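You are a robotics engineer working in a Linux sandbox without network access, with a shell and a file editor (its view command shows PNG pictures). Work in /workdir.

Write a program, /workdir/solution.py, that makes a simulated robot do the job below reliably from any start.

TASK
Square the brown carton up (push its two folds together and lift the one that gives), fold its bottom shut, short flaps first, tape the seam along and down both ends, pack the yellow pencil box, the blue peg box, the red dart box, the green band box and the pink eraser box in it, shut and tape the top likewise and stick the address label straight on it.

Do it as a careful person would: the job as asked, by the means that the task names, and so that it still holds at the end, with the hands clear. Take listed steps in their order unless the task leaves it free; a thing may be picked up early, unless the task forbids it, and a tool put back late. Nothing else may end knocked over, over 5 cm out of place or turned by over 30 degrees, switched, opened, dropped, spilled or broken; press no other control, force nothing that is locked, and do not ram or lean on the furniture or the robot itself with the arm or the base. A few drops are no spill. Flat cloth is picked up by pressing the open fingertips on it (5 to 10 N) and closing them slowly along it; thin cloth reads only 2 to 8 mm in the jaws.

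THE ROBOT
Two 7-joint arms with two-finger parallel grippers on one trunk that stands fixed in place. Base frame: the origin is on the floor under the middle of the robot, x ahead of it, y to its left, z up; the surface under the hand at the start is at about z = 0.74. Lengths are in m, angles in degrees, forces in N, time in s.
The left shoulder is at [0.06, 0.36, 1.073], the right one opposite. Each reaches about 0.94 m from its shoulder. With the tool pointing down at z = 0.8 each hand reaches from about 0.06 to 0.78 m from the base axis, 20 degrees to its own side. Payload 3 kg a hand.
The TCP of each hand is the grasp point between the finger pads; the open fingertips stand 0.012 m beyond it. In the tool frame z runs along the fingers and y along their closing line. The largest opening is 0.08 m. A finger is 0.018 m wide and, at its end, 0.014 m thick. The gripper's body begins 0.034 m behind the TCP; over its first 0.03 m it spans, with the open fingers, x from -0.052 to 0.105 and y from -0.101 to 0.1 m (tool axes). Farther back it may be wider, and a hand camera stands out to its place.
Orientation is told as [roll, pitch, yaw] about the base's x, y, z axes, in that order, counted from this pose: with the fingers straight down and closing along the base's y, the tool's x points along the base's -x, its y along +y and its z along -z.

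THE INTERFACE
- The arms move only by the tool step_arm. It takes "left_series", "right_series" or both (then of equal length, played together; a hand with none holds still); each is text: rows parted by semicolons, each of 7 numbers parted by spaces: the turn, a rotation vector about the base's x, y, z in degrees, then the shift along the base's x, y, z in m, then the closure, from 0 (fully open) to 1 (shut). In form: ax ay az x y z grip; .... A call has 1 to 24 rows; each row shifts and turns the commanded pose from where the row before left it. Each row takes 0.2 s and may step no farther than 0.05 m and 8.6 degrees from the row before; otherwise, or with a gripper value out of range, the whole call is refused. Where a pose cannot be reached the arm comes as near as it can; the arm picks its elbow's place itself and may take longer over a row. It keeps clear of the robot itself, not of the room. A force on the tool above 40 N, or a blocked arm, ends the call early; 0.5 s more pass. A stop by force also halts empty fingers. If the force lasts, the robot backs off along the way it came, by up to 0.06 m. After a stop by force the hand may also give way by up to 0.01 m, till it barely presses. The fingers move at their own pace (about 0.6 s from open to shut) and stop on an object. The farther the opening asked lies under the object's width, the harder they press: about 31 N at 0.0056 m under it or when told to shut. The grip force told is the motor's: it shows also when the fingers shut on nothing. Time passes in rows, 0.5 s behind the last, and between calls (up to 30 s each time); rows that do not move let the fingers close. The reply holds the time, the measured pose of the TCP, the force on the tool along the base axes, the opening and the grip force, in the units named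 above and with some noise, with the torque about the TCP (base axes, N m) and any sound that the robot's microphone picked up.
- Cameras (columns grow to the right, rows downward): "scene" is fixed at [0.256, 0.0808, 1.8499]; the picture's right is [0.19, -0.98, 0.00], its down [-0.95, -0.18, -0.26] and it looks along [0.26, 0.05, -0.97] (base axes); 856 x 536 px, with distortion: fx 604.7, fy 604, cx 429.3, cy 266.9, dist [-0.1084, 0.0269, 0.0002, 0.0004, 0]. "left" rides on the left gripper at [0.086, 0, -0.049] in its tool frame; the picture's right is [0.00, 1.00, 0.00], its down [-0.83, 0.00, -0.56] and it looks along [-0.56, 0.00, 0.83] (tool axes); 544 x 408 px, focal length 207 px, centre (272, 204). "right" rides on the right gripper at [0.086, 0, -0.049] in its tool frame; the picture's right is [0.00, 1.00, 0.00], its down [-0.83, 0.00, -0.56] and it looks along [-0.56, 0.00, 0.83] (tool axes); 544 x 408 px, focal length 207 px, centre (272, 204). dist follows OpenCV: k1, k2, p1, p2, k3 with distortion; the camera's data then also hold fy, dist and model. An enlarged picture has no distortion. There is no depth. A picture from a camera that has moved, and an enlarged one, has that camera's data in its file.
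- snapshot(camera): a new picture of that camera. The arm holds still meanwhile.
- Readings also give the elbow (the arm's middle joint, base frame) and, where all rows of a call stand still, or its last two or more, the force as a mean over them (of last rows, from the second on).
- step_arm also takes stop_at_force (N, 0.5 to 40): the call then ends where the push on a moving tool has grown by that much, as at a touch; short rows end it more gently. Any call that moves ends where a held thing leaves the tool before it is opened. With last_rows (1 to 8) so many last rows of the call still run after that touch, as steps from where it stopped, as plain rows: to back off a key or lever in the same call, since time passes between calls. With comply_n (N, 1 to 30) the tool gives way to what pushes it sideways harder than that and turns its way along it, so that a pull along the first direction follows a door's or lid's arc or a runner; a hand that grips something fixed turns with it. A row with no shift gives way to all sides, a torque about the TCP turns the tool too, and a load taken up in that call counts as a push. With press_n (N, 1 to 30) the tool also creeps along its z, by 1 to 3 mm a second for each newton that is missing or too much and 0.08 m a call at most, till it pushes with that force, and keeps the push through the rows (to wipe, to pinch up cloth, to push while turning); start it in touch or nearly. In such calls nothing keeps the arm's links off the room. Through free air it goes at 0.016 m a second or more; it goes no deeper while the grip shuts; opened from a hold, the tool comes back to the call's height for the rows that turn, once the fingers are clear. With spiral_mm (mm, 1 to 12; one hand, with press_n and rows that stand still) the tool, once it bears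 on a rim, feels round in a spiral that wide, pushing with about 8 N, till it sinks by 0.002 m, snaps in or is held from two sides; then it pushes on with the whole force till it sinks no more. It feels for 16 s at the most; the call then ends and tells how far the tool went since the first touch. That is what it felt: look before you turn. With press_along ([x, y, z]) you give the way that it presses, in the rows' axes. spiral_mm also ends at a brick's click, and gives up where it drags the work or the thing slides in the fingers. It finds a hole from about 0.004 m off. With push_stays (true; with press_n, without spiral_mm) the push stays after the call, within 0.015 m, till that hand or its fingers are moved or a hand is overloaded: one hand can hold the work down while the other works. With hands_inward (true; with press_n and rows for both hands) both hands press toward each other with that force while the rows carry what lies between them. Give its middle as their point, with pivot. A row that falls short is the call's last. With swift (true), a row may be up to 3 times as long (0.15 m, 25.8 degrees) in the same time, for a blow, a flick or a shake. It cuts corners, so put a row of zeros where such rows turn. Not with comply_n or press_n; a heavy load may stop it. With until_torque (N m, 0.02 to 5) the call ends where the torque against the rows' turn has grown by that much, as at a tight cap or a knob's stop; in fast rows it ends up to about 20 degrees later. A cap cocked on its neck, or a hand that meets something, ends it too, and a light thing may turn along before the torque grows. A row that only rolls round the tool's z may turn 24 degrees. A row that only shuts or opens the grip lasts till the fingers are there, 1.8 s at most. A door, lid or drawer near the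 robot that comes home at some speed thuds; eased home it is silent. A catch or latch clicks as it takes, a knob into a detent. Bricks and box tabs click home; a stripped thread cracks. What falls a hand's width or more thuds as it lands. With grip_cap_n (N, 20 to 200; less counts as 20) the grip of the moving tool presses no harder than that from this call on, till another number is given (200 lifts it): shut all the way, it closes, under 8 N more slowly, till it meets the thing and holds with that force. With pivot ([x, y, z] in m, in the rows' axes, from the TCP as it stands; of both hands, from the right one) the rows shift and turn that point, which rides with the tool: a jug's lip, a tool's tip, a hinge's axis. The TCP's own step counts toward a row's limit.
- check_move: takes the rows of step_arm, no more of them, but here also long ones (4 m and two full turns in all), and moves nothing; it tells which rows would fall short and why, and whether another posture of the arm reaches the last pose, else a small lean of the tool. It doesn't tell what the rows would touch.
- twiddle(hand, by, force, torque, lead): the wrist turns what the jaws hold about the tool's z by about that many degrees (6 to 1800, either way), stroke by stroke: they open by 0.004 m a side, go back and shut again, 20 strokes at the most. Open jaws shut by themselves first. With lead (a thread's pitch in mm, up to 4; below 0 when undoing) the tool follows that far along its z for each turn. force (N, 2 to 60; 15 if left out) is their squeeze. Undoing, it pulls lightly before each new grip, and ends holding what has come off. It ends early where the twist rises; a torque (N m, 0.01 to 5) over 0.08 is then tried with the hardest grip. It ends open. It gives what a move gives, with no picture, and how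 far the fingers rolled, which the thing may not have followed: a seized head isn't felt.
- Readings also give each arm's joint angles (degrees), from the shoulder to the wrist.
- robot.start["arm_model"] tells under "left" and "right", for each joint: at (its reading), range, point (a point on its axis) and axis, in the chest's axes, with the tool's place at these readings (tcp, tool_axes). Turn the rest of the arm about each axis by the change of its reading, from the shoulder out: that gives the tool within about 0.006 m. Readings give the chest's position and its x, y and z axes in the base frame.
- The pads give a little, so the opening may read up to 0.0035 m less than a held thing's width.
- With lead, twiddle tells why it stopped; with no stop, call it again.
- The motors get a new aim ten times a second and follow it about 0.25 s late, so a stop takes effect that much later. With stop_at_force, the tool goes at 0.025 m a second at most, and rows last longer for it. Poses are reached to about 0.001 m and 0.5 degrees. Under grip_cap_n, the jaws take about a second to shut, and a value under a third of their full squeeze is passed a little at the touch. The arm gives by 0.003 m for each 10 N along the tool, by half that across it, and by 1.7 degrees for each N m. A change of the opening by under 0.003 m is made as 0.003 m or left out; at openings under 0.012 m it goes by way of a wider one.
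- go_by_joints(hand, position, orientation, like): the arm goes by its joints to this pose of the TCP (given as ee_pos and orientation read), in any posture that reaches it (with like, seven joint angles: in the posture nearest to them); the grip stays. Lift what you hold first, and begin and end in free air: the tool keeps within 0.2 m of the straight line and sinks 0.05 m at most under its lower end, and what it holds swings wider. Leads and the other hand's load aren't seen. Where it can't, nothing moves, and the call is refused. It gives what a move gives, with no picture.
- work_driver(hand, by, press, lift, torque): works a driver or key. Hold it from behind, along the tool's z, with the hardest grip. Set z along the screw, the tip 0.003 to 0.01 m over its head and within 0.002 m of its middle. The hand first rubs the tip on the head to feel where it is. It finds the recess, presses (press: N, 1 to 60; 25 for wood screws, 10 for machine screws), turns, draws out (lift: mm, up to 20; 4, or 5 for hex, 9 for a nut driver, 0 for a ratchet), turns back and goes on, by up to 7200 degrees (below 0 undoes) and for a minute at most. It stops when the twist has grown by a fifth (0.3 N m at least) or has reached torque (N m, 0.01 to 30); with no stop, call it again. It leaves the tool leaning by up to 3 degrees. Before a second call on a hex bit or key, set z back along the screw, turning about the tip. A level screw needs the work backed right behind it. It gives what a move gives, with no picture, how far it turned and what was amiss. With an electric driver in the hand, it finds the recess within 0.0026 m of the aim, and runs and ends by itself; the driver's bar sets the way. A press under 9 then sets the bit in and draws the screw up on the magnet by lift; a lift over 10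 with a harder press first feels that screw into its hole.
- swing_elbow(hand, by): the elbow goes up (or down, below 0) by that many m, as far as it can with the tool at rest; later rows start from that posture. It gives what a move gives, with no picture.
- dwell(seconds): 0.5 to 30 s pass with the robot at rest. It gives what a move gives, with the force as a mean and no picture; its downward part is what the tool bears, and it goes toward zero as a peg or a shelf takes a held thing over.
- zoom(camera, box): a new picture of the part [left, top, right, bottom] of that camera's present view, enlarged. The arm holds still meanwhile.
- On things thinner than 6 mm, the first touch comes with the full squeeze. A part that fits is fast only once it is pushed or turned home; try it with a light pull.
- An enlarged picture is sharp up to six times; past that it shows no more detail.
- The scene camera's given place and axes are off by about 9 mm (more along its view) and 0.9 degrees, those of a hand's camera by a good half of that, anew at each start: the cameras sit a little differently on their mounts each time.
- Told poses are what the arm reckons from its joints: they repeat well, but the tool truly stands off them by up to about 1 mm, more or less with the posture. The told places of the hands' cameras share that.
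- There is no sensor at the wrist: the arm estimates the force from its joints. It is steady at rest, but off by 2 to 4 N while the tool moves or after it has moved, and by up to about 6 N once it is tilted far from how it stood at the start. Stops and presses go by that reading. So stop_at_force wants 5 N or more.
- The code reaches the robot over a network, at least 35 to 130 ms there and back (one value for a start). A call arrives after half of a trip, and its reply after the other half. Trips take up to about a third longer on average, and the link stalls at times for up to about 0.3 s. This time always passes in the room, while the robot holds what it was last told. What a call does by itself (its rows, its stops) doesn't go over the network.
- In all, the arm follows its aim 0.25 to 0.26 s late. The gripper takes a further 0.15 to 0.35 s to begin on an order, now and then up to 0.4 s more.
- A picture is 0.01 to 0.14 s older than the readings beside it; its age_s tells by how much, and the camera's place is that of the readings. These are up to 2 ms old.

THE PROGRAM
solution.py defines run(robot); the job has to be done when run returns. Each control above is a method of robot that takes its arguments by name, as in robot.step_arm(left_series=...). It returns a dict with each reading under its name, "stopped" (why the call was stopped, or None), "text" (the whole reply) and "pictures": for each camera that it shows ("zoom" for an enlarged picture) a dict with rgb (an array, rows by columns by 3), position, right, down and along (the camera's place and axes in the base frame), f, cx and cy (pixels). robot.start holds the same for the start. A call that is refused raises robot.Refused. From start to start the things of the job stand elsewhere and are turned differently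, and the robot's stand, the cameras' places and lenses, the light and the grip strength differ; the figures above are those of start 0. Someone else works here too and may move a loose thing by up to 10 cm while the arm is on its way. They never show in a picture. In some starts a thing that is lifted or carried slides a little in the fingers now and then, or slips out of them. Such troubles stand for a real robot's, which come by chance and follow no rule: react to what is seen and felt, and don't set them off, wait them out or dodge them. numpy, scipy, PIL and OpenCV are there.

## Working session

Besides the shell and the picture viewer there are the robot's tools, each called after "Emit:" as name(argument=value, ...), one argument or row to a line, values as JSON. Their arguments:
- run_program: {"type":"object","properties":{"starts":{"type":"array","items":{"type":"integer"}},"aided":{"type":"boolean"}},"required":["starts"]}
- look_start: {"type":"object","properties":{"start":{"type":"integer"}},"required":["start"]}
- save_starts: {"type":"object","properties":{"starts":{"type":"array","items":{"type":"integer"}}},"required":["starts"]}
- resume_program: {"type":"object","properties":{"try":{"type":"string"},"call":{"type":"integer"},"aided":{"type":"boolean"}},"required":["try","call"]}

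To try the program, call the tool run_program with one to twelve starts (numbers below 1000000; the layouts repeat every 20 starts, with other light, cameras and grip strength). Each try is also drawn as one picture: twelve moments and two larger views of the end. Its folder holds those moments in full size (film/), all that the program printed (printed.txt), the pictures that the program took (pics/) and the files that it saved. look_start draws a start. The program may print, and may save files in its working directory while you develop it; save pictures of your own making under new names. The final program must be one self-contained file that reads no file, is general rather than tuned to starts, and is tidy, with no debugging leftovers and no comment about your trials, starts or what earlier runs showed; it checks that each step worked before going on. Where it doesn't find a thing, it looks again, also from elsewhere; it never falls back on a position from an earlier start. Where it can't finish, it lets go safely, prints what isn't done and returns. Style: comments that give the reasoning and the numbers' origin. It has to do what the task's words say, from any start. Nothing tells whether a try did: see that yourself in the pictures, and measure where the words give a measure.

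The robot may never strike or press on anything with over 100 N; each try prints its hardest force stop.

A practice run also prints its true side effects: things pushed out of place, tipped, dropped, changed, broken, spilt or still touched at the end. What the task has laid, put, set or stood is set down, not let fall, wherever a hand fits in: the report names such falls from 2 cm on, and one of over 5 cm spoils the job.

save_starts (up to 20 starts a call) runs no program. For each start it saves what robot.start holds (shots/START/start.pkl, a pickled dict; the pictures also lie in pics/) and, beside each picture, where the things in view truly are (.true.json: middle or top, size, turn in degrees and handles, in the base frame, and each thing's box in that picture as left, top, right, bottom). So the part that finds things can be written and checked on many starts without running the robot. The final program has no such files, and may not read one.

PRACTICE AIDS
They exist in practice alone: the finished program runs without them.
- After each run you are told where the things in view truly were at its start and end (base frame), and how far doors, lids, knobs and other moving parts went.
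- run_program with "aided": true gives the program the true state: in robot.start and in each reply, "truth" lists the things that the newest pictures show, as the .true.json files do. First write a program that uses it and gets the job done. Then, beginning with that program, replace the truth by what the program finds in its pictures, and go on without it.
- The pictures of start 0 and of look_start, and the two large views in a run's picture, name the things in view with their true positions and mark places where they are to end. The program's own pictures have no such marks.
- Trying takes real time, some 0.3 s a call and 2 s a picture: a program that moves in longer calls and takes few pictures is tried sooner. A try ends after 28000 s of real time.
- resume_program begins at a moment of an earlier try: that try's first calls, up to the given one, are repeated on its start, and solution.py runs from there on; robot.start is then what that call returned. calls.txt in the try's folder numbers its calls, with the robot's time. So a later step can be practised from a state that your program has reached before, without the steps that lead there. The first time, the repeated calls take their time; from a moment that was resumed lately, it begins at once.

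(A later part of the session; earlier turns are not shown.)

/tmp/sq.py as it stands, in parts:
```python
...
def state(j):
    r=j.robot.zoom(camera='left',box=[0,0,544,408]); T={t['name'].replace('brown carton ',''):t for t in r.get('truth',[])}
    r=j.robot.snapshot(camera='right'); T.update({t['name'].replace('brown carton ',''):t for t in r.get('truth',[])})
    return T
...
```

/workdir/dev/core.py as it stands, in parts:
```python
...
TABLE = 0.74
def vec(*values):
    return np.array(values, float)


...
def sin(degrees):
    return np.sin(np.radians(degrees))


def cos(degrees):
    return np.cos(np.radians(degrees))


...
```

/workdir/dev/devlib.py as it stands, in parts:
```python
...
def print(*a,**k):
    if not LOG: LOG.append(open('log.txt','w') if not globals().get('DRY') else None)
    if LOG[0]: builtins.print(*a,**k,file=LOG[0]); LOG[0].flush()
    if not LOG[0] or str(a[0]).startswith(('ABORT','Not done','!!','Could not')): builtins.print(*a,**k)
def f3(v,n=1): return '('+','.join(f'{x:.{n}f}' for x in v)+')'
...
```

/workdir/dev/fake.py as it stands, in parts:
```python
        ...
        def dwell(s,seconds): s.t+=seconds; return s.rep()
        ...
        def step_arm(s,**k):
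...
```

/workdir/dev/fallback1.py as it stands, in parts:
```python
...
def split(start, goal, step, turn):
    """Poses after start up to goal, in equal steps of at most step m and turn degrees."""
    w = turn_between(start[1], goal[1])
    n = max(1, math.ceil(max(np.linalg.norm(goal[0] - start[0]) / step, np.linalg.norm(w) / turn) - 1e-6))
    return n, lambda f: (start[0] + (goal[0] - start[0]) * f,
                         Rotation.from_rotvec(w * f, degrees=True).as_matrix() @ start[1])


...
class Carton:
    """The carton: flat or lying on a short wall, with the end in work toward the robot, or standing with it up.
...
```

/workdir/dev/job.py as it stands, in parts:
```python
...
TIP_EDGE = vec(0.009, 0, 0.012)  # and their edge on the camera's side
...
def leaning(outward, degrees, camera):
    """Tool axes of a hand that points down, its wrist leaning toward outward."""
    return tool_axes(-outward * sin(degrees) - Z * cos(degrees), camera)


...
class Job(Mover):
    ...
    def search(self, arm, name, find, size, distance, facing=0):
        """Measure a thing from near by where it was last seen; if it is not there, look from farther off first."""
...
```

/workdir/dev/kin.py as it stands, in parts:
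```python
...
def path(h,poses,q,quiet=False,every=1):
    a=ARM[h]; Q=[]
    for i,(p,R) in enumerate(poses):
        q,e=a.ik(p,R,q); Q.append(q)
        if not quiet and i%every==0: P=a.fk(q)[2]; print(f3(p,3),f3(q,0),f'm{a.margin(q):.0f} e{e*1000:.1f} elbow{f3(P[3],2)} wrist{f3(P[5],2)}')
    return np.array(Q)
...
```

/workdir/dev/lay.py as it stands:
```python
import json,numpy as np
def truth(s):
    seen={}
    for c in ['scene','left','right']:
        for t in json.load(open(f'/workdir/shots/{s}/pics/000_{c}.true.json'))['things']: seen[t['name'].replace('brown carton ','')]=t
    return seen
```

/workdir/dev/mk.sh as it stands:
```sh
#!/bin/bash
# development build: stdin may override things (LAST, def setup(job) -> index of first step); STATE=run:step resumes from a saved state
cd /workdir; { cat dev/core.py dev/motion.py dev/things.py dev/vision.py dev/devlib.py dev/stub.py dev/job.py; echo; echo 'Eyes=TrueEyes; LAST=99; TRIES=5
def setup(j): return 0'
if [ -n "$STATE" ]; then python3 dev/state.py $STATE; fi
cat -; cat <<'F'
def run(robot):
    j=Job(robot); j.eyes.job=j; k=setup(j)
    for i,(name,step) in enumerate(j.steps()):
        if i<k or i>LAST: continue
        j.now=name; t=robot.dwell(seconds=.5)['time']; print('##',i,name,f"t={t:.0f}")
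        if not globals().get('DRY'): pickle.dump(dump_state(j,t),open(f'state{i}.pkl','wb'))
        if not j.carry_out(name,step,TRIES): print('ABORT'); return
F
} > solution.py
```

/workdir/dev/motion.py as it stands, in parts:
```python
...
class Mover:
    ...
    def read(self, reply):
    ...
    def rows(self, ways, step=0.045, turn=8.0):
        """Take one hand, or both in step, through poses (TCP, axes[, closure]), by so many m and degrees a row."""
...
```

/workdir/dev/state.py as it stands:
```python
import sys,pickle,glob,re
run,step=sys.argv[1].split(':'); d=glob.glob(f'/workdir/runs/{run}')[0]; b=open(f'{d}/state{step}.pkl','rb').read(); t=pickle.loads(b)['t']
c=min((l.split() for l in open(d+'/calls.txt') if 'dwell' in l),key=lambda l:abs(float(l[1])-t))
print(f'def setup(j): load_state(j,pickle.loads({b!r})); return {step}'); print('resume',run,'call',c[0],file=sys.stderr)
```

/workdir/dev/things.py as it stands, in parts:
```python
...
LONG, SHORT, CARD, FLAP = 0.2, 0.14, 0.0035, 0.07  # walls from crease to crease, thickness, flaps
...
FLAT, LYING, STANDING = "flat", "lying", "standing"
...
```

```bash
cd /workdir && sed -n 34,42p runs/119_start148/calls.txt; sed -n 52,62p runs/119_start148/calls.txt;  sed -n 34,44p runs/121_start148/calls.txt; grep -h -B2 -A3 "passed its limit" runs/105_start112/log.txt runs/105_start115/log.txt runs/108_start126/log.txt | cut -c1-170; grep -h "passed its" runs/113_start144/printed.txt | cut -c1-150
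```

```text
34 81.5 s go_by_joints
35 84.5 s go_by_joints
36 86.0 s step_arm
37 86.8 s step_arm
38 87.8 s step_arm
39 89.0 s step_arm
40 89.9 s step_arm
41 89.9 s zoom
42 91.1 s step_arm
52 119.0 s go_by_joints
53 119.0 s zoom
54 122.3 s go_by_joints
55 125.3 s go_by_joints
56 126.2 s step_arm
57 127.0 s step_arm
58 128.0 s step_arm
59 129.2 s step_arm
60 130.1 s step_arm
61 130.2 s zoom
62 131.4 s step_arm
34 77.9 s go_by_joints
35 81.4 s go_by_joints
36 81.5 s zoom
37 84.7 s go_by_joints
38 87.7 s go_by_joints
39 89.2 s step_arm
40 89.9 s step_arm
41 90.9 s step_arm
42 92.1 s step_arm
43 93.3 s step_arm
44 93.3 s snapshot
[push] |L (514,159,754) e(0.7,9.3,-0.7) F(-2.1,22.0,2.5) w56.2 |R (530,-199,754) e(0.7,-9.5,-0.5) F(1.8,-21.0,0.9) w56.2
[32] |L (514,156,818) e(0.3,4.4,0.1) F(-1.2,9.8,0.5) w56.2 |R (530,-201,784) e(0.4,-4.0,-0.6) F(2.7,-9.1,-0.6) w56.2
!! diamond the arm was stopped: stopped in row 22 (right hand): the force on the tool passed its limit at 40 N (the readings are from after the stop); the commanded pose 
[143] |L (521,33,938) e(1.7,2.4,2.7) F(0.1,9.8,3.4) w56.2 |R (526,-117,872) e(1.0,-3.4,1.0) F(1.0,-11.0,4.6) w56.2
[back] |L (516,97,948) e(0.0,-1.0,0.3) F(1.1,0.0,-0.1) w56.2 |R (525,-113,774) e(-0.3,1.0,-0.6) F(-1.5,1.6,4.8) w56.2
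   lying (0.521,0.008) d(-0,14) yaw 3.0 skew 18.3 (-2,2,-0,-1) q0.74 err (-0.4,-3.0) 0.3 -0.2 
--
   0.0 0.0 (0.00,0.00,-1.00)
    yellow31 (0.528,0.443,0.753) 22 err (-0.7,0.2,-1.0) 0.6
Could not pack the yellow pencil box: the arm was stopped: stopped in row 4 (left hand): the force on the tool passed its limit at 40 N (the readings are from after the s
[] |L (528,443,788) e(0.0,0.0,0.0) F(-1.8,-0.3,-0.1) w71.7 |R (450,-420,1080) e(-0.1,-0.1,0.0) F(-0.7,1.3,-0.5) w55.8
   q (-10,22,-0,141,1,18,11) (-6,-27,-3,145,-1,62,19)
    {} [[0.477, 0.121, 0.787], -3.0, 90]
--
   0.0 0.0 (0.00,0.00,-1.00)
    yellow34 (0.528,0.443,0.753) 21 err (-0.6,0.4,-1.0) 0.4
Could not pack the yellow pencil box: the arm was stopped: stopped in row 4 (left hand): the force on the tool passed its limit at 50 N (the readings are from after the s
[] |L (530,443,786) e(0.0,0.0,0.0) F(-0.6,-0.2,1.3) w71.7 |R (450,-421,1080) e(0.2,-1.0,-0.3) F(0.3,0.7,-0.4) w72.0
   q (-15,22,4,141,4,16,6) (-6,-27,-3,145,-1,62,19)
    {} [[0.477, 0.121, 0.787], -3.0, 90]
--
   0.0 0.0 (0.00,0.00,-1.00)
    yellow37 (0.530,0.443,0.753) 21 err (0.0,0.2,-1.0) 0.4
Could not pack the yellow pencil box: the arm was stopped: stopped in row 4 (left hand): the force on the tool passed its limit at 50 N (the readings are from after the s
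[] |L (532,443,786) e(0.0,0.0,0.0) F(1.4,-1.2,3.4) w71.7 |R (449,-420,1080) e(-0.7,0.3,-0.1) F(-0.3,0.3,-0.7) w79.8
   q (-13,22,3,140,2,17,8) (-6,-27,-3,145,-1,62,19)
    {} [[0.477, 0.121, 0.787], -3.0, 90]
--
   0.0 0.0 (0.00,0.00,-1.00)
    yellow40 (0.531,0.443,0.753) 21 err (-0.5,0.3,-1.0) 0.1
Could not pack the yellow pencil box: the arm was stopped: stopped in row 4 (left hand): the force on the tool passed its limit at 49 N (the readings are from after the s
[] |L (534,443,786) e(0.0,0.0,0.0) F(0.0,0.9,2.6) w71.7 |R (450,-420,1080) e(-0.4,-0.3,-0.3) F(-0.9,0.1,-0.6) w79.8
   q (-13,22,3,140,4,17,6) (-6,-27,-3,145,-1,62,19)
    {} [[0.477, 0.121, 0.787], -3.0, 90]
--
   0.0 0.0 (0.00,0.00,-1.00)
    yellow43 (0.532,0.443,0.753) -159 err (-0.9,0.2,-1.0) 0.0
Could not pack the yellow pencil box: the arm was stopped: stopped in row 4 (left hand): the force on the tool passed its limit at 40 N (the readings are from after the s
[] |L (531,443,788) e(0.0,0.0,0.0) F(-1.4,0.9,0.9) w71.7 |R (450,-420,1080) e(-0.4,0.2,-0.1) F(0.4,1.6,-0.4) w79.8
   q (-11,22,0,140,-1,18,11) (-6,-27,-3,145,-1,62,19)
    {} [[0.477, 0.121, 0.787], -3.0, 90]
--
   standing (0.520,0.051) d(-1,0) yaw -2.8 skew 0.0 (1,55,-0,0) q0.75 err (-0.8,-0.0) 0.1 0.1 
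  !way left (46,-5,-7,144,-1,41,-53) (40,-5,-0,144,-0,40,-53)
Could not fold the top shut: the arm was stopped: stopped in row 17 (left hand): the force on the tool passed its limit at 51 N (the readings are from after the stop); th
[] |L (489,66,861) e(0.0,0.0,0.0) F(0.2,-0.5,5.7) w0.3 |R (451,-420,1079) e(0.8,-0.5,-0.8) F(-1.2,-1.9,0.9) w56.0
   q (41,16,-6,134,3,30,-61) (-12,-27,3,145,2,63,16)
    {'left t': 74.8, 'right t': 54.8} [[0.532, 0.12, 0.787], -3.0, 90]
  !way left (49,1,-17,122,0,57,-61) (43,1,-11,122,0,57,-61)
   standing (0.536,0.048) d(16,-2) yaw -3.2 skew -0.2 (41,56,0,1) q0.74 err (-0.4,-0.0) 0.1 0.3 
Could not fold the top shut: the arm was stopped: stopped in row 11 (left hand): the force on the tool passed its limit at 52 N (the readings are from after the stop); th
[] |L (505,64,859) e(0.0,0.0,0.0) F(-0.1,2.0,6.7) w0.0 |R (451,-420,1079) e(0.8,-0.5,-0.7) F(-1.3,-2.2,0.4) w71.9
   q (41,18,-7,131,4,31,-62) (-12,-27,3,145,2,63,16)
    {'left t': 76.7, 'right t': 54.7} [[0.547, 0.118, 0.787], -3.0, 90]
   standing (0.549,0.046) d(13,-3) yaw -3.8 skew -0.2 (43,55,-0,1) q0.72 err (-0.7,0.1) -0.1 -0.1 
Could not fold the top shut: the arm was stopped: stopped in row 11 (left hand): the force on the tool passed its limit at 47 N (the readings are from after the stop); th
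[] |L (522,62,852) e(0.0,0.0,0.0) F(0.4,-1.3,6.5) w0.0 |R (451,-421,1080) e(0.8,-0.6,-0.5) F(-2.6,-2.1,-0.8) w80.0
   q (30,20,3,128,-2,30,-59) (-12,-27,3,145,2,63,16)
    {'left t': 83.1, 'right t': 54.7} [[0.554, 0.117, 0.787], -4.0, 90]
--
  !plan right fold_right_flap (2.57,21.14,3.03,7.16,0.40) (0.0,1.0,0.0,1.0,1.0) (-31,28,56,123,25,27,-89) -> (-15,38,48,116,20,20,-83)
[36] |L (546,79,844) e(-0.3,0.2,1.1) F(-1.4,2.2,2.5) w69.9 |R (616,-4,910) e(3.8,-6.1,10.4) F(-1.0,-13.9,17.6) w0.0
Could not fold the top shut: the arm was stopped: stopped in row 4 (right hand): the force on the tool passed its limit at 44 N (the readings are from after the stop); th
[] |L (551,160,963) e(-0.1,1.0,0.0) F(-1.0,-0.3,0.5) w70.2 |R (620,10,912) e(0.0,0.0,0.0) F(1.0,-1.6,7.1) w9.6
   q (20,5,1,130,7,44,-77) (28,27,1,110,63,36,-108)
    {'right t': 54.9, 'left t': 46.5} [[0.517, 0.154, 0.79], 6.0, 90]
--
[held] |L (512,118,845) e(0.9,0.0,2.2) F(0.4,0.8,4.6) w69.3
[36] |L (511,119,844) e(-0.3,0.8,1.0) F(0.1,3.1,1.9) w69.9 |R (592,47,909) e(4.4,-4.9,9.0) F(1.0,-12.4,18.1) w0.0
Could not fold the top shut: the arm was stopped: stopped in row 4 (right hand): the force on the tool passed its limit at 44 N (the readings are from after the stop); th
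[] |L (504,198,962) e(0.4,-0.1,-0.8) F(-0.5,1.3,0.5) w69.9 |R (594,63,910) e(0.0,0.0,0.0) F(1.8,-0.4,6.7) w9.6
   q (23,-4,-4,142,7,40,-70) (26,30,8,108,56,36,-107)
    {'right t': 54.9, 'left t': 46.5} [[0.468, 0.19, 0.789], 15.0, 90]
Could not square the carton: the arm was stopped: stopped in row 2 (right hand): the force on the tool passed its limit at 40 N (the readings are from
```

```bash
cd /workdir && cat > solution.py <<'E'
def show(r): print([r[k] for k in ('time','left_ee_pos','left_ft_force','right_ee_pos','right_ft_force','stopped')], [l for l in r['text'].split('\n') if 'heard' in l])
def run(robot):
    show(robot.start)
    L='; '.join(['0 0 0 0 -0.00053 0.00928 0.3']*3); R='; '.join(['0 0 0 0 -0.00012 0 0.3']*3)
    show(robot.step_arm(left_series=L,right_series=R))
    show(robot.dwell(seconds=.5))
E
```

```text
(no output)
```

Emit:
resume_program(
  try="119_start148",
  call=39,
)

```text
start 148: the program ran to its end; ended at 91 s after 2 calls; force stops 0; side effects: kit carton right is still touched; kit carton back is still touched; kit carton left is still touched; picture: runs/122_start148/film.png
truly, at the start (base frame, m): brown carton middle [0.478, 0.02, 0.742], turned -90.0 degrees; yellow pencil box middle [0.41, 0.441, 0.754], turned 4.0 degrees; brown carton inside top [0.438, 0.02, 0.813], turned -90.0 degrees; blue peg box middle [0.413, 0.356, 0.76], turned 4.0 degrees; red dart box middle [0.422, 0.272, 0.755], turned 4.0 degrees; green band box middle [0.521, 0.415, 0.761], turned 4.0 degrees; pink eraser box middle [0.528, 0.315, 0.757], turned 4.0 degrees; address label middle [0.522, -0.485, 0.815], turned -90.0 degrees; brown carton back wall middle [0.478, -0.12, 0.751], turned to 178.0 degrees (shut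 90.0, open 0.0); brown carton back top flap middle [0.559, -0.12, 0.751], turned to 0.0 degrees (shut 90.0, open 0.0); brown carton back bottom flap middle [0.397, -0.12, 0.751], turned to 0.0 degrees (shut 90.0, open 0.0); brown carton left wall middle [0.478, 0.05, 0.748], turned to 2.0 degrees (shut 90.0, open 0.0); brown carton front top flap middle [0.559, 0.02, 0.742], turned to 0.0 degrees (shut 90.0, open 0.0); brown carton front bottom flap middle [0.397, 0.02, 0.742], turned to 0.0 degrees (shut 90.0, open 0.0); brown carton left top flap middle [0.555, 0.05, 0.748], turned to 0.0 degrees (shut 90.0, open 0.0); brown carton left bottom flap middle [0.401, 0.05, 0.748], turned to 0.0 degrees (shut 90.0, open 0.0)
truly, at the end (base frame, m): brown carton middle [0.479, 0.076, 0.756], turned -90.0 degrees; yellow pencil box middle [0.41, 0.441, 0.754], turned 4.0 degrees; brown carton inside top [0.439, 0.066, 0.827], turned -90.0 degrees; blue peg box middle [0.413, 0.356, 0.76], turned 4.0 degrees; red dart box middle [0.422, 0.272, 0.755], turned 4.0 degrees; green band box middle [0.521, 0.415, 0.761], turned 4.0 degrees; pink eraser box middle [0.528, 0.315, 0.757], turned 4.0 degrees; address label middle [0.522, -0.485, 0.815], turned -90.0 degrees; brown carton left wall middle [0.479, 0.105, 0.775], turned to 9.5 degrees (shut 90.0, open 0.0); brown carton back wall middle [0.479, -0.064, 0.763], turned to 170.5 degrees (shut 90.0, open 0.0); brown carton left top flap middle [0.556, 0.105, 0.775], turned to 0.0 degrees (shut 90.0, open 0.0); brown carton left bottom flap middle [0.401, 0.105, 0.775], turned to 0.0 degrees (shut 90.0, open 0.0); brown carton back bottom flap middle [0.397, -0.064, 0.763], turned to 0.1 degrees (shut 90.0, open 0.0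); brown carton back top flap middle [0.56, -0.064, 0.763], turned to 0.0 degrees (shut 90.0, open 0.0); brown carton front top flap middle [0.56, 0.076, 0.756], turned to 0.1 degrees (shut 90.0, open 0.0); brown carton front bottom flap middle [0.397, 0.076, 0.756], turned to 0.1 degrees (shut 90.0, open 0.0)
truly, parts that move: brown carton back wall turns from 90 (shut) to 0 (open) degrees: 178 at the start, 170.5 to 178 on the way, 170.5 at the end; brown carton back top flap turns from 90 (shut) to 0 (open) degrees: 0 at the start, 0 to 0 on the way, 0 at the end; brown carton back bottom flap turns from 90 (shut) to 0 (open) degrees: 0 at the start, 0 to 0.1 on the way, 0.1 at the end; brown carton left wall turns from 90 (shut) to 0 (open) degrees: 2 at the start, 2 to 9.5 on the way, 9.5 at the end; brown carton front top flap turns from 90 (shut) to 0 (open) degrees: 0 at the start, 0 to 0.1 on the way, 0.1 at the end; brown carton front bottom flap turns from 90 (shut) to 0 (open) degrees: 0 at the start, 0 to 0.1 on the way, 0.1 at the end; brown carton left top flap turns from 90 (shut) to 0 (open) degrees: 0 at the start, 0 to 0 on the way, 0 at the end; brown carton left bottom flap turns from 90 (shut) to 0 (open) degrees: 0 at the start, 0 to 0 on the way, 0 at the end
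[89.0, [0.4804, 0.1864, 0.755], [-1.5, 24.8, 1.6], [0.479, -0.1717, 0.754], [-0.7, -22.1, 5.6], None] []
[90.1, [0.4806, 0.1852, 0.7822], [1.0, 20.6, -0.3], [0.4789, -0.1723, 0.7531], [-0.3, -21.9, 3.0], None] []
[91.2, [0.4806, 0.1847, 0.7824], [1.2, 21.8, 0.9], [0.4789, -0.1722, 0.7531], [-0.4, -21.8, 3.3], None] []
```

```bash
cd /workdir && cat > solution.py <<'E'
def run(robot):
    print(robot.start['text'])
E
```

```text
(no output)
```

Emit:
resume_program(
  try="119_start148",
  call=40,
)

```text
start 148: the program ran to its end; ended at 90 s after 0 calls; force stops 1, the hardest at 40 N; side effects: kit carton right is still touched; kit carton back is still touched; kit carton left is still touched; picture: runs/123_start148/film.png
truly, at the start (base frame, m): brown carton middle [0.478, 0.02, 0.742], turned -90.0 degrees; yellow pencil box middle [0.41, 0.441, 0.754], turned 4.0 degrees; brown carton inside top [0.438, 0.02, 0.813], turned -90.0 degrees; blue peg box middle [0.413, 0.356, 0.76], turned 4.0 degrees; red dart box middle [0.422, 0.272, 0.755], turned 4.0 degrees; green band box middle [0.521, 0.415, 0.761], turned 4.0 degrees; pink eraser box middle [0.528, 0.315, 0.757], turned 4.0 degrees; address label middle [0.522, -0.485, 0.815], turned -90.0 degrees; brown carton back wall middle [0.478, -0.12, 0.751], turned to 178.0 degrees (shut 90.0, open 0.0); brown carton back top flap middle [0.559, -0.12, 0.751], turned to 0.0 degrees (shut 90.0, open 0.0); brown carton back bottom flap middle [0.397, -0.12, 0.751], turned to 0.0 degrees (shut 90.0, open 0.0); brown carton left wall middle [0.478, 0.05, 0.748], turned to 2.0 degrees (shut 90.0, open 0.0); brown carton front top flap middle [0.559, 0.02, 0.742], turned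 to 0.0 degrees (shut 90.0, open 0.0); brown carton front bottom flap middle [0.397, 0.02, 0.742], turned to 0.0 degrees (shut 90.0, open 0.0); brown carton left top flap middle [0.555, 0.05, 0.748], turned to 0.0 degrees (shut 90.0, open 0.0); brown carton left bottom flap middle [0.401, 0.05, 0.748], turned to 0.0 degrees (shut 90.0, open 0.0)
truly, at the end (base frame, m): yellow pencil box middle [0.41, 0.441, 0.754], turned 4.0 degrees; blue peg box middle [0.413, 0.356, 0.76], turned 4.0 degrees; red dart box middle [0.422, 0.272, 0.755], turned 4.0 degrees; green band box middle [0.521, 0.415, 0.761], turned 4.0 degrees; pink eraser box middle [0.528, 0.315, 0.757], turned 4.0 degrees; address label middle [0.522, -0.485, 0.815], turned -90.0 degrees; brown carton left wall middle [0.479, 0.106, 0.749], turned to 2.0 degrees (shut 90.0, open 0.0); brown carton back wall middle [0.478, -0.064, 0.751], turned to 178.0 degrees (shut 90.0, open 0.0); brown carton left top flap middle [0.556, 0.106, 0.749], turned to 0.0 degrees (shut 90.0, open 0.0); brown carton left bottom flap middle [0.401, 0.106, 0.749], turned to 0.0 degrees (shut 90.0, open 0.0); brown carton back top flap middle [0.559, -0.064, 0.751], turned to 0.0 degrees (shut 90.0, open 0.0); brown carton back bottom flap middle [0.397, -0.064, 0.75], turned to 0.1 degrees (shut 90.0, open 0.0); brown carton front top flap middle [0.56, 0.076, 0.743], turned to 0.1 degrees (shut 90.0, open 0.0); red tape gun middle [0.504, -0.324, 0.769], turned 0.0 degrees; grey stock tray middle [0.463, 0.36, 0.746], turned 4.0 degrees; label feeder middle [0.548, -0.485, 0.777], turned -90.0 degrees
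truly, parts that move: brown carton back wall turns from 90 (shut) to 0 (open) degrees: 178 at the start, 178 to 178 on the way, 178 at the end; brown carton back top flap turns from 90 (shut) to 0 (open) degrees: 0 at the start, 0 to 0 on the way, 0 at the end; brown carton back bottom flap turns from 90 (shut) to 0 (open) degrees: 0 at the start, 0 to 0.1 on the way, 0.1 at the end; brown carton left wall turns from 90 (shut) to 0 (open) degrees: 2 at the start, 2 to 2 on the way, 2 at the end; brown carton front top flap turns from 90 (shut) to 0 (open) degrees: 0 at the start, 0 to 0.1 on the way, 0.1 at the end; brown carton front bottom flap turns from 90 (shut) to 0 (open) degrees: 0 at the start, 0 to 0.1 on the way, 0.1 at the end; brown carton left top flap turns from 90 (shut) to 0 (open) degrees: 0 at the start, 0 to 0 on the way, 0 at the end; brown carton left bottom flap turns from 90 (shut) to 0 (open) degrees: 0 at the start, 0 to 0 on the way, 0 at the end
time: 89.9
left_ee_pos: [0.4801, 0.1861, 0.7567]
left_orientation: [0.1, 9.3, 89.9]
left_ft_force: [0.8, 3.2, -0.1]
left_moment: [0.14, 0.28, -0.21]
left_width: 0.0561
left_gripper_force: 0.1
left_joint angles: [20.2, 25.6, 5.1, 142.5, 37.6, 10.3, 77.6]
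left_elbow: [0.255, 0.281, 1.3221]
right_ee_pos: [0.4785, -0.1727, 0.753]
right_orientation: [-0.1, -0.6, -90.6]
right_ft_force: [-2.8, -1.2, 6.2]
right_moment: [-0.05, -0.15, -0.02]
right_width: 0.0558
right_gripper_force: 0.0
right_joint angles: [35.7, 26.7, -8.5, 141.7, 15.5, 12.6, 103.5]
right_elbow: [0.242, -0.244, 1.3189]
left joints allow a turn about the tool's z of: [360.0, -60.0]
right joints allow a turn about the tool's z of: [50.0, -360.0]
chest position: [-0.0002, 0.0001, 1.0731]
chest axes: [[1.0, 0.0, 0.0002], [0.0, 1.0, 0.0], [-0.0002, 0.0, 1.0]]
stops so far: 1, the hardest at 40 N
stopped in row 2 (right hand): the force on the tool passed its limit at 40 N (the readings are from after the stop); the commanded pose is now the measured one
```

```bash
cd /workdir && cat > /tmp/p3.py <<'E'
import time
def setup(j):
    j.now='square'; j.wall=.6
    flat=Carton(0.480,0.007,-0.1,88,FLAT)
    e = -flat.s
    joint = vec(*(flat.centre - e * (LONG - SHORT) / 2)[:2], TABLE)
    for dz in (0,0,0,0,0,0,0,0,-.0007,-.0007,-.0007,-.0007,-.0007,.0007,.0007,.0007,.0007,.0007,.0014,.0014,.0014,.0014,0,0,0):
        def folds(opened, rise, push, lift=0.002, slide=0.0):
            out, foot = CARD * max(sin(rise), sin(opened - rise)) - push, joint + e * slide
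            left = foot + e * (LONG * cos(rise) + out) + Z * (LONG * sin(rise) + 0.0041 + lift)
            right = foot - e * (SHORT * cos(opened - rise) + out) + Z * (SHORT * sin(opened - rise) - 0.0028 + lift+dz)
            Rl, Rr = leaning(e, max(10, min(rise, opened / 2) - 15), -e), leaning(-e, np.clip(rise - 15, 0, 56), e)
            return {j.left: (left - Rl @ TIP_EDGE, Rl, 0.3), j.right: (right - Rr @ TIP_EDGE, Rr, 0.3)}
        def through(*states, step=0.015):
            j.rows({arm: [state[arm] for state in states] for arm in j.arms}, step=step)
        through(folds(2, 0, -0.008, 0.012), step=0.04)
        through(folds(2, 0, -0.008, 0.004), step=0.008)
        through(folds(2, 0, -0.008, 0), step=0.002)
        through(folds(2, 0, 0.01, 0), step=0.006)
        a=f"{dz} R z{j.right.measured[0][2]*1e3:.1f} {f3(j.right.force,0)}"
        try:
            through(folds(10, 8, 0.01, 0), step=.01); print(a,'->',f"z{j.right.measured[0][2]*1e3:.1f} {f3(j.right.force,0)} L e{f3((j.left.measured[0]-j.left.pose[0])*1e3)}",j.sounds); j.sounds.clear()
            through(folds(2, 0, 0.006, 0), step=0.01)
        except Failed as f: print(a,'stop',str(f)[20:60]); j.show()
        through(folds(2, 0, -0.008, 0), step=0.006)
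    return 99
E
cat /tmp/p3.py | dev/mk.sh; python3 -m py_compile solution.py
```

```text
(no output)
```

Emit:
resume_program(
  try="119_start148",
  call=35,
)

```text
start 148: the program ran to its end; ended at 269 s after 176 calls; force stops 0; side effects: none; picture: runs/124_start148/film.png
truly, at the start (base frame, m): brown carton middle [0.478, 0.02, 0.742], turned -90.0 degrees; yellow pencil box middle [0.41, 0.441, 0.754], turned 4.0 degrees; brown carton inside top [0.438, 0.02, 0.813], turned -90.0 degrees; blue peg box middle [0.413, 0.356, 0.76], turned 4.0 degrees; red dart box middle [0.422, 0.272, 0.755], turned 4.0 degrees; green band box middle [0.521, 0.415, 0.761], turned 4.0 degrees; pink eraser box middle [0.528, 0.315, 0.757], turned 4.0 degrees; address label middle [0.522, -0.485, 0.815], turned -90.0 degrees; brown carton back wall middle [0.478, -0.12, 0.751], turned to 178.0 degrees (shut 90.0, open 0.0); brown carton back top flap middle [0.559, -0.12, 0.751], turned to 0.0 degrees (shut 90.0, open 0.0); brown carton back bottom flap middle [0.397, -0.12, 0.751], turned to 0.0 degrees (shut 90.0, open 0.0); brown carton left wall middle [0.478, 0.05, 0.748], turned to 2.0 degrees (shut 90.0, open 0.0); brown carton front top flap middle [0.559, 0.02, 0.742], turned to 0.0 degrees (shut 90.0, open 0.0); brown carton front bottom flap middle [0.397, 0.02, 0.742], turned to 0.0 degrees (shut 90.0, open 0.0); brown carton left top flap middle [0.555, 0.05, 0.748], turned to 0.0 degrees (shut 90.0, open 0.0); brown carton left bottom flap middle [0.401, 0.05, 0.748], turned to 0.0 degrees (shut 90.0, open 0.0)
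truly, at the end (base frame, m): brown carton middle [0.475, 0.081, 0.742], turned -90.0 degrees; yellow pencil box middle [0.41, 0.441, 0.754], turned 4.0 degrees; brown carton inside top [0.435, 0.081, 0.813], turned -90.0 degrees; blue peg box middle [0.413, 0.356, 0.76], turned 4.0 degrees; red dart box middle [0.422, 0.272, 0.755], turned 4.0 degrees; green band box middle [0.521, 0.415, 0.761], turned 4.0 degrees; pink eraser box middle [0.528, 0.315, 0.757], turned 4.0 degrees; address label middle [0.522, -0.485, 0.815], turned -90.0 degrees; brown carton left wall middle [0.475, 0.111, 0.748], turned to 2.0 degrees (shut 90.0, open 0.0); brown carton left top flap middle [0.552, 0.111, 0.748], turned to 0.0 degrees (shut 90.0, open 0.0); brown carton back wall middle [0.475, -0.059, 0.751], turned to 178.0 degrees (shut 90.0, open 0.0); brown carton left bottom flap middle [0.397, 0.111, 0.748], turned to 0.0 degrees (shut 90.0, open 0.0); brown carton back top flap middle [0.557, -0.059, 0.751], turned to 0.0 degrees (shut 90.0, open 0.0); brown carton front top flap middle [0.556, 0.081, 0.742], turned to 0.2 degrees (shut 90.0, open 0.0); brown carton back bottom flap middle [0.394, -0.059, 0.75], turned to 0.1 degrees (shut 90.0, open 0.0); red tape gun middle [0.504, -0.324, 0.769], turned 0.0 degrees
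truly, parts that move: brown carton back wall turns from 90 (shut) to 0 (open) degrees: 178 at the start, 170.2 to 178 on the way, 178 at the end; brown carton back top flap turns from 90 (shut) to 0 (open) degrees: 0 at the start, 0 to 0 on the way, 0 at the end; brown carton back bottom flap turns from 90 (shut) to 0 (open) degrees: 0 at the start, 0 to 0.1 on the way, 0.1 at the end; brown carton left wall turns from 90 (shut) to 0 (open) degrees: 2 at the start, 2 to 9.8 on the way, 2 at the end; brown carton front top flap turns from 90 (shut) to 0 (open) degrees: 0 at the start, 0 to 0.2 on the way, 0.2 at the end; brown carton front bottom flap turns from 90 (shut) to 0 (open) degrees: 0 at the start, 0 to 0.1 on the way, 0.1 at the end; brown carton left top flap turns from 90 (shut) to 0 (open) degrees: 0 at the start, 0 to 0 on the way, 0 at the end; brown carton left bottom flap turns from 90 (shut) to 0 (open) degrees: 0 at the start, 0 to 0 on the way, 0 at the end
```

```bash
cd /workdir && cut -c1-150 runs/124_start148/log.txt
```

```text
0 R z753.9 (0,-22,4) -> z752.8 (-1,-22,4) L e(0.9,8.1,0.5) []
0 R z754.0 (-1,-21,3) -> z753.3 (-1,-21,3) L e(0.9,8.1,0.3) []
0 R z753.8 (-1,-21,2) -> z753.0 (-1,-22,1) L e(0.7,9.8,-0.2) []
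0 R z754.1 (-1,-21,4) -> z753.1 (0,-20,2) L e(0.8,9.3,-0.1) []
0 R z753.8 (0,-22,3) -> z753.2 (-2,-23,3) L e(0.9,9.8,-0.7) []
0 R z753.6 (1,-20,3) -> z753.0 (1,-20,1) L e(0.9,10.3,0.5) []
0 R z753.7 (1,-19,3) -> z753.1 (2,-20,2) L e(0.6,10.0,0.0) []
0 R z753.7 (0,-19,4) -> z753.0 (0,-20,2) L e(0.7,10.6,-0.9) []
-0.0007 R z753.2 (0,-20,4) -> z753.0 (0,-20,4) L e(0.6,10.6,-0.6) []
-0.0007 R z753.2 (-1,-19,5) -> z753.0 (-1,-20,5) L e(0.4,11.1,-0.2) []
-0.0007 R z753.1 (-2,-20,4) -> z752.9 (-1,-20,3) L e(0.5,10.9,-0.1) []
-0.0007 R z753.0 (-2,-20,4) -> z752.8 (-2,-20,4) L e(0.7,11.3,-0.3) []
-0.0007 R z753.3 (1,-17,4) -> z753.0 (0,-18,3) L e(1.0,11.4,0.2) []
0.0007 R z754.7 (-1,-18,3) -> z753.1 (0,-19,-1) L e(1.0,10.9,-0.4) []
0.0007 R z754.4 (1,-18,2) -> z753.0 (0,-17,-1) L e(0.7,11.3,0.1) []
0.0007 R z754.5 (-1,-15,2) -> z753.1 (-2,-17,-1) L e(1.0,11.2,-0.2) []
0.0007 R z754.7 (-1,-14,2) -> z753.1 (-1,-16,0) L e(0.6,11.6,-0.1) []
0.0007 R z754.3 (-0,-16,5) -> z753.2 (0,-17,1) L e(0.8,11.8,0.3) []
0.0014 R z755.3 (-1,-15,4) -> z753.4 (-0,-16,-0) L e(0.2,11.8,0.1) []
0.0014 R z755.2 (-2,-15,4) -> z753.4 (-1,-16,-0) L e(0.8,12.3,0.0) []
0.0014 R z755.3 (-1,-15,3) -> z753.7 (-1,-15,-1) L e(0.8,12.3,0.3) []
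0.0014 R z755.3 (-1,-14,3) -> z754.0 (-0,-16,-1) L e(0.7,12.2,-0.2) []
0 R z753.8 (-2,-14,3) -> z752.9 (-2,-15,2) L e(1.1,13.0,-0.1) []
0 R z754.3 (-0,-13,3) -> z753.0 (-1,-15,1) L e(0.5,12.7,-0.2) []
0 R z753.8 (-2,-12,3) -> z753.1 (-1,-14,1) L e(0.8,12.7,-0.3) []
```

```bash
cd /workdir && cat > /tmp/lane.py <<'E'
import sys,glob,re,pickle; sys.path.insert(0,'/workdir/dev'); import numpy as np
from lay import truth
G={}
for f in sorted(glob.glob('/workdir/runs/*/log.txt')):
    k=int(re.search(r'start(\d+)',f)[1])%20; t=open(f).read()
    m=re.search(r'## 0.*?gun\d+ \(([-\d.]+),([-\d.]+),[-\d.]+\) (-?\d+)',t,re.S)
    if m: G[k]=[float(x) for x in m.groups()]
for i in range(20):
    T=truth(i); t=T.get('grey stock tray',dict(centre=[.463,.36,.746],yaw=4,size=[.225,.27,.012]))
    a=np.radians(t['yaw']); R=np.array([[np.cos(a),-np.sin(a)],[np.sin(a),np.cos(a)]])
    P=np.array([(u,v) for u in np.linspace(-.5,.5,61) for v in np.linspace(-.5,.5,61)])*t['size'][:2]@R.T+t['centre'][:2]
    c=P[P[:,1].argmin()]; g=G.get(i)
    if g is None and 'red tape gun' in T:
        q=T['red tape gun']; b=np.radians(q['yaw']); g=[q['centre'][0]-.036*np.cos(b)+.018*np.sin(b),q['centre'][1]-.036*np.sin(b)-.018*np.cos(b),q['yaw']]
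    b=np.radians(g[2]); hub=np.array(g[:2])+.0724*np.array([np.cos(b),np.sin(b)])+.027*np.array([-np.sin(b),np.cos(b)])
    cx=T.get('brown carton',dict(centre=[.43]))['centre'][0]
    hi=[min(P[abs(P[:,0]-x)<.045,1].min(initial=1)-.2,P[abs(P[:,0]-x)<.118,1].min(initial=1)-.175) for x in (.47,.495,.52)]
    lo,h=g[1]+.265,c[1]+.014-.185
    print(i,f"cx {cx:.2f} corner ({c[0]:.2f},{c[1]:.3f}) hub ({hub[0]:.2f},{hub[1]:.3f}) low {hub[1]+.055+.212:.3f} high",np.round(hi,3),f"old lane {max((lo+h)/2+.005,min(h-.035,.05)):.3f}")
E
python3 /tmp/lane.py; grep -n "self.lane\|work_x" dev/*.py | grep -v "job_c\|fallback" | cut -c1-160
```

```text
0 cx 0.50 corner (0.47,0.323) hub (0.53,-0.152) low 0.115 high [0.123 0.123 0.13 ] old lane 0.128
1 cx 0.46 corner (0.47,0.248) hub (0.49,-0.284) low -0.017 high [0.048 0.048 0.048] old lane 0.042
2 cx 0.57 corner (0.84,0.335) hub (0.63,-0.144) low 0.123 high [0.21  0.204 0.199] old lane 0.132
3 cx 0.44 corner (0.46,0.286) hub (0.46,-0.213) low 0.054 high [0.086 0.086 0.087] old lane 0.077
4 cx 0.43 corner (0.36,0.217) hub (0.54,-0.210) low 0.057 high [0.022 0.024 0.026] old lane 0.044
5 cx 0.43 corner (0.36,0.217) hub (0.49,-0.314) low -0.047 high [0.022 0.024 0.026] old lane 0.011
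6 cx 0.53 corner (0.71,0.211) hub (0.59,-0.312) low -0.045 high [0.018 0.017 0.016] old lane 0.005
7 cx 0.45 corner (0.45,0.278) hub (0.51,-0.241) low 0.026 high [0.078 0.078 0.084] old lane 0.055
8 cx 0.48 corner (0.36,0.217) hub (0.54,-0.311) low -0.044 high [0.022 0.024 0.026] old lane 0.011
9 cx 0.46 corner (0.44,0.184) hub (0.52,-0.307) low -0.040 high [-0.016 -0.009  0.001] old lane -0.018
10 cx 0.44 corner (0.67,0.248) hub (0.47,-0.244) low 0.023 high [0.054 0.053 0.052] old lane 0.042
11 cx 0.45 corner (0.66,0.189) hub (0.53,-0.300) low -0.033 high [0.021 0.015 0.009] old lane -0.017
12 cx 0.52 corner (0.54,0.176) hub (0.54,-0.303) low -0.036 high [ 0.001 -0.021 -0.024] old lane -0.022
13 cx 0.53 corner (0.52,0.202) hub (0.60,-0.290) low -0.023 high [0.006 0.002 0.002] old lane -0.000
14 cx 0.56 corner (0.58,0.162) hub (0.59,-0.304) low -0.037 high [-0.013 -0.013 -0.024] old lane -0.038
15 cx 0.46 corner (0.53,0.236) hub (0.55,-0.234) low 0.033 high [0.061 0.036 0.036] old lane 0.042
16 cx 0.55 corner (0.70,0.192) hub (0.64,-0.240) low 0.027 high [0.023 0.018 0.014] old lane 0.011
17 cx 0.43 corner (0.52,0.176) hub (0.48,-0.298) low -0.031 high [-0.019 -0.024 -0.024] old lane -0.017
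18 cx 0.46 corner (0.31,0.176) hub (0.51,-0.291) low -0.024 high [-0.008 -0.004 -0.001] old lane -0.019
19 cx 0.54 corner (0.36,0.217) hub (0.61,-0.211) low 0.056 high [0.022 0.024 0.026] old lane 0.044
dev/job.py:67:        self.carton_view = self.work_x = self.lane = self.feeder = None
dev/job.py:175:        self.work_x = float(np.clip(self.carton.x, 0.47, 0.52))
dev/job.py:176:        self.lane = max((low + high) / 2 + 0.005, min(high - 0.035, WORK_Y))
dev/job.py:183:        goal = Carton(self.work_x, self.lane, 0, 88, FLAT)
dev/job.py:277:        goal = carton.but(x=self.work_x, y=y, yaw=carton.skew / 2 - 3, stance=STANDING)
dev/job.py:615:        goal = Carton(self.work_x + 0.04, WORK_Y - 0.01, 0, 0, LYING, carton.flaps[::-1])
dev/job.py:641:        self.work_x = float(np.clip(self.leaflet - 0.22, 0.44, self.work_x))
```

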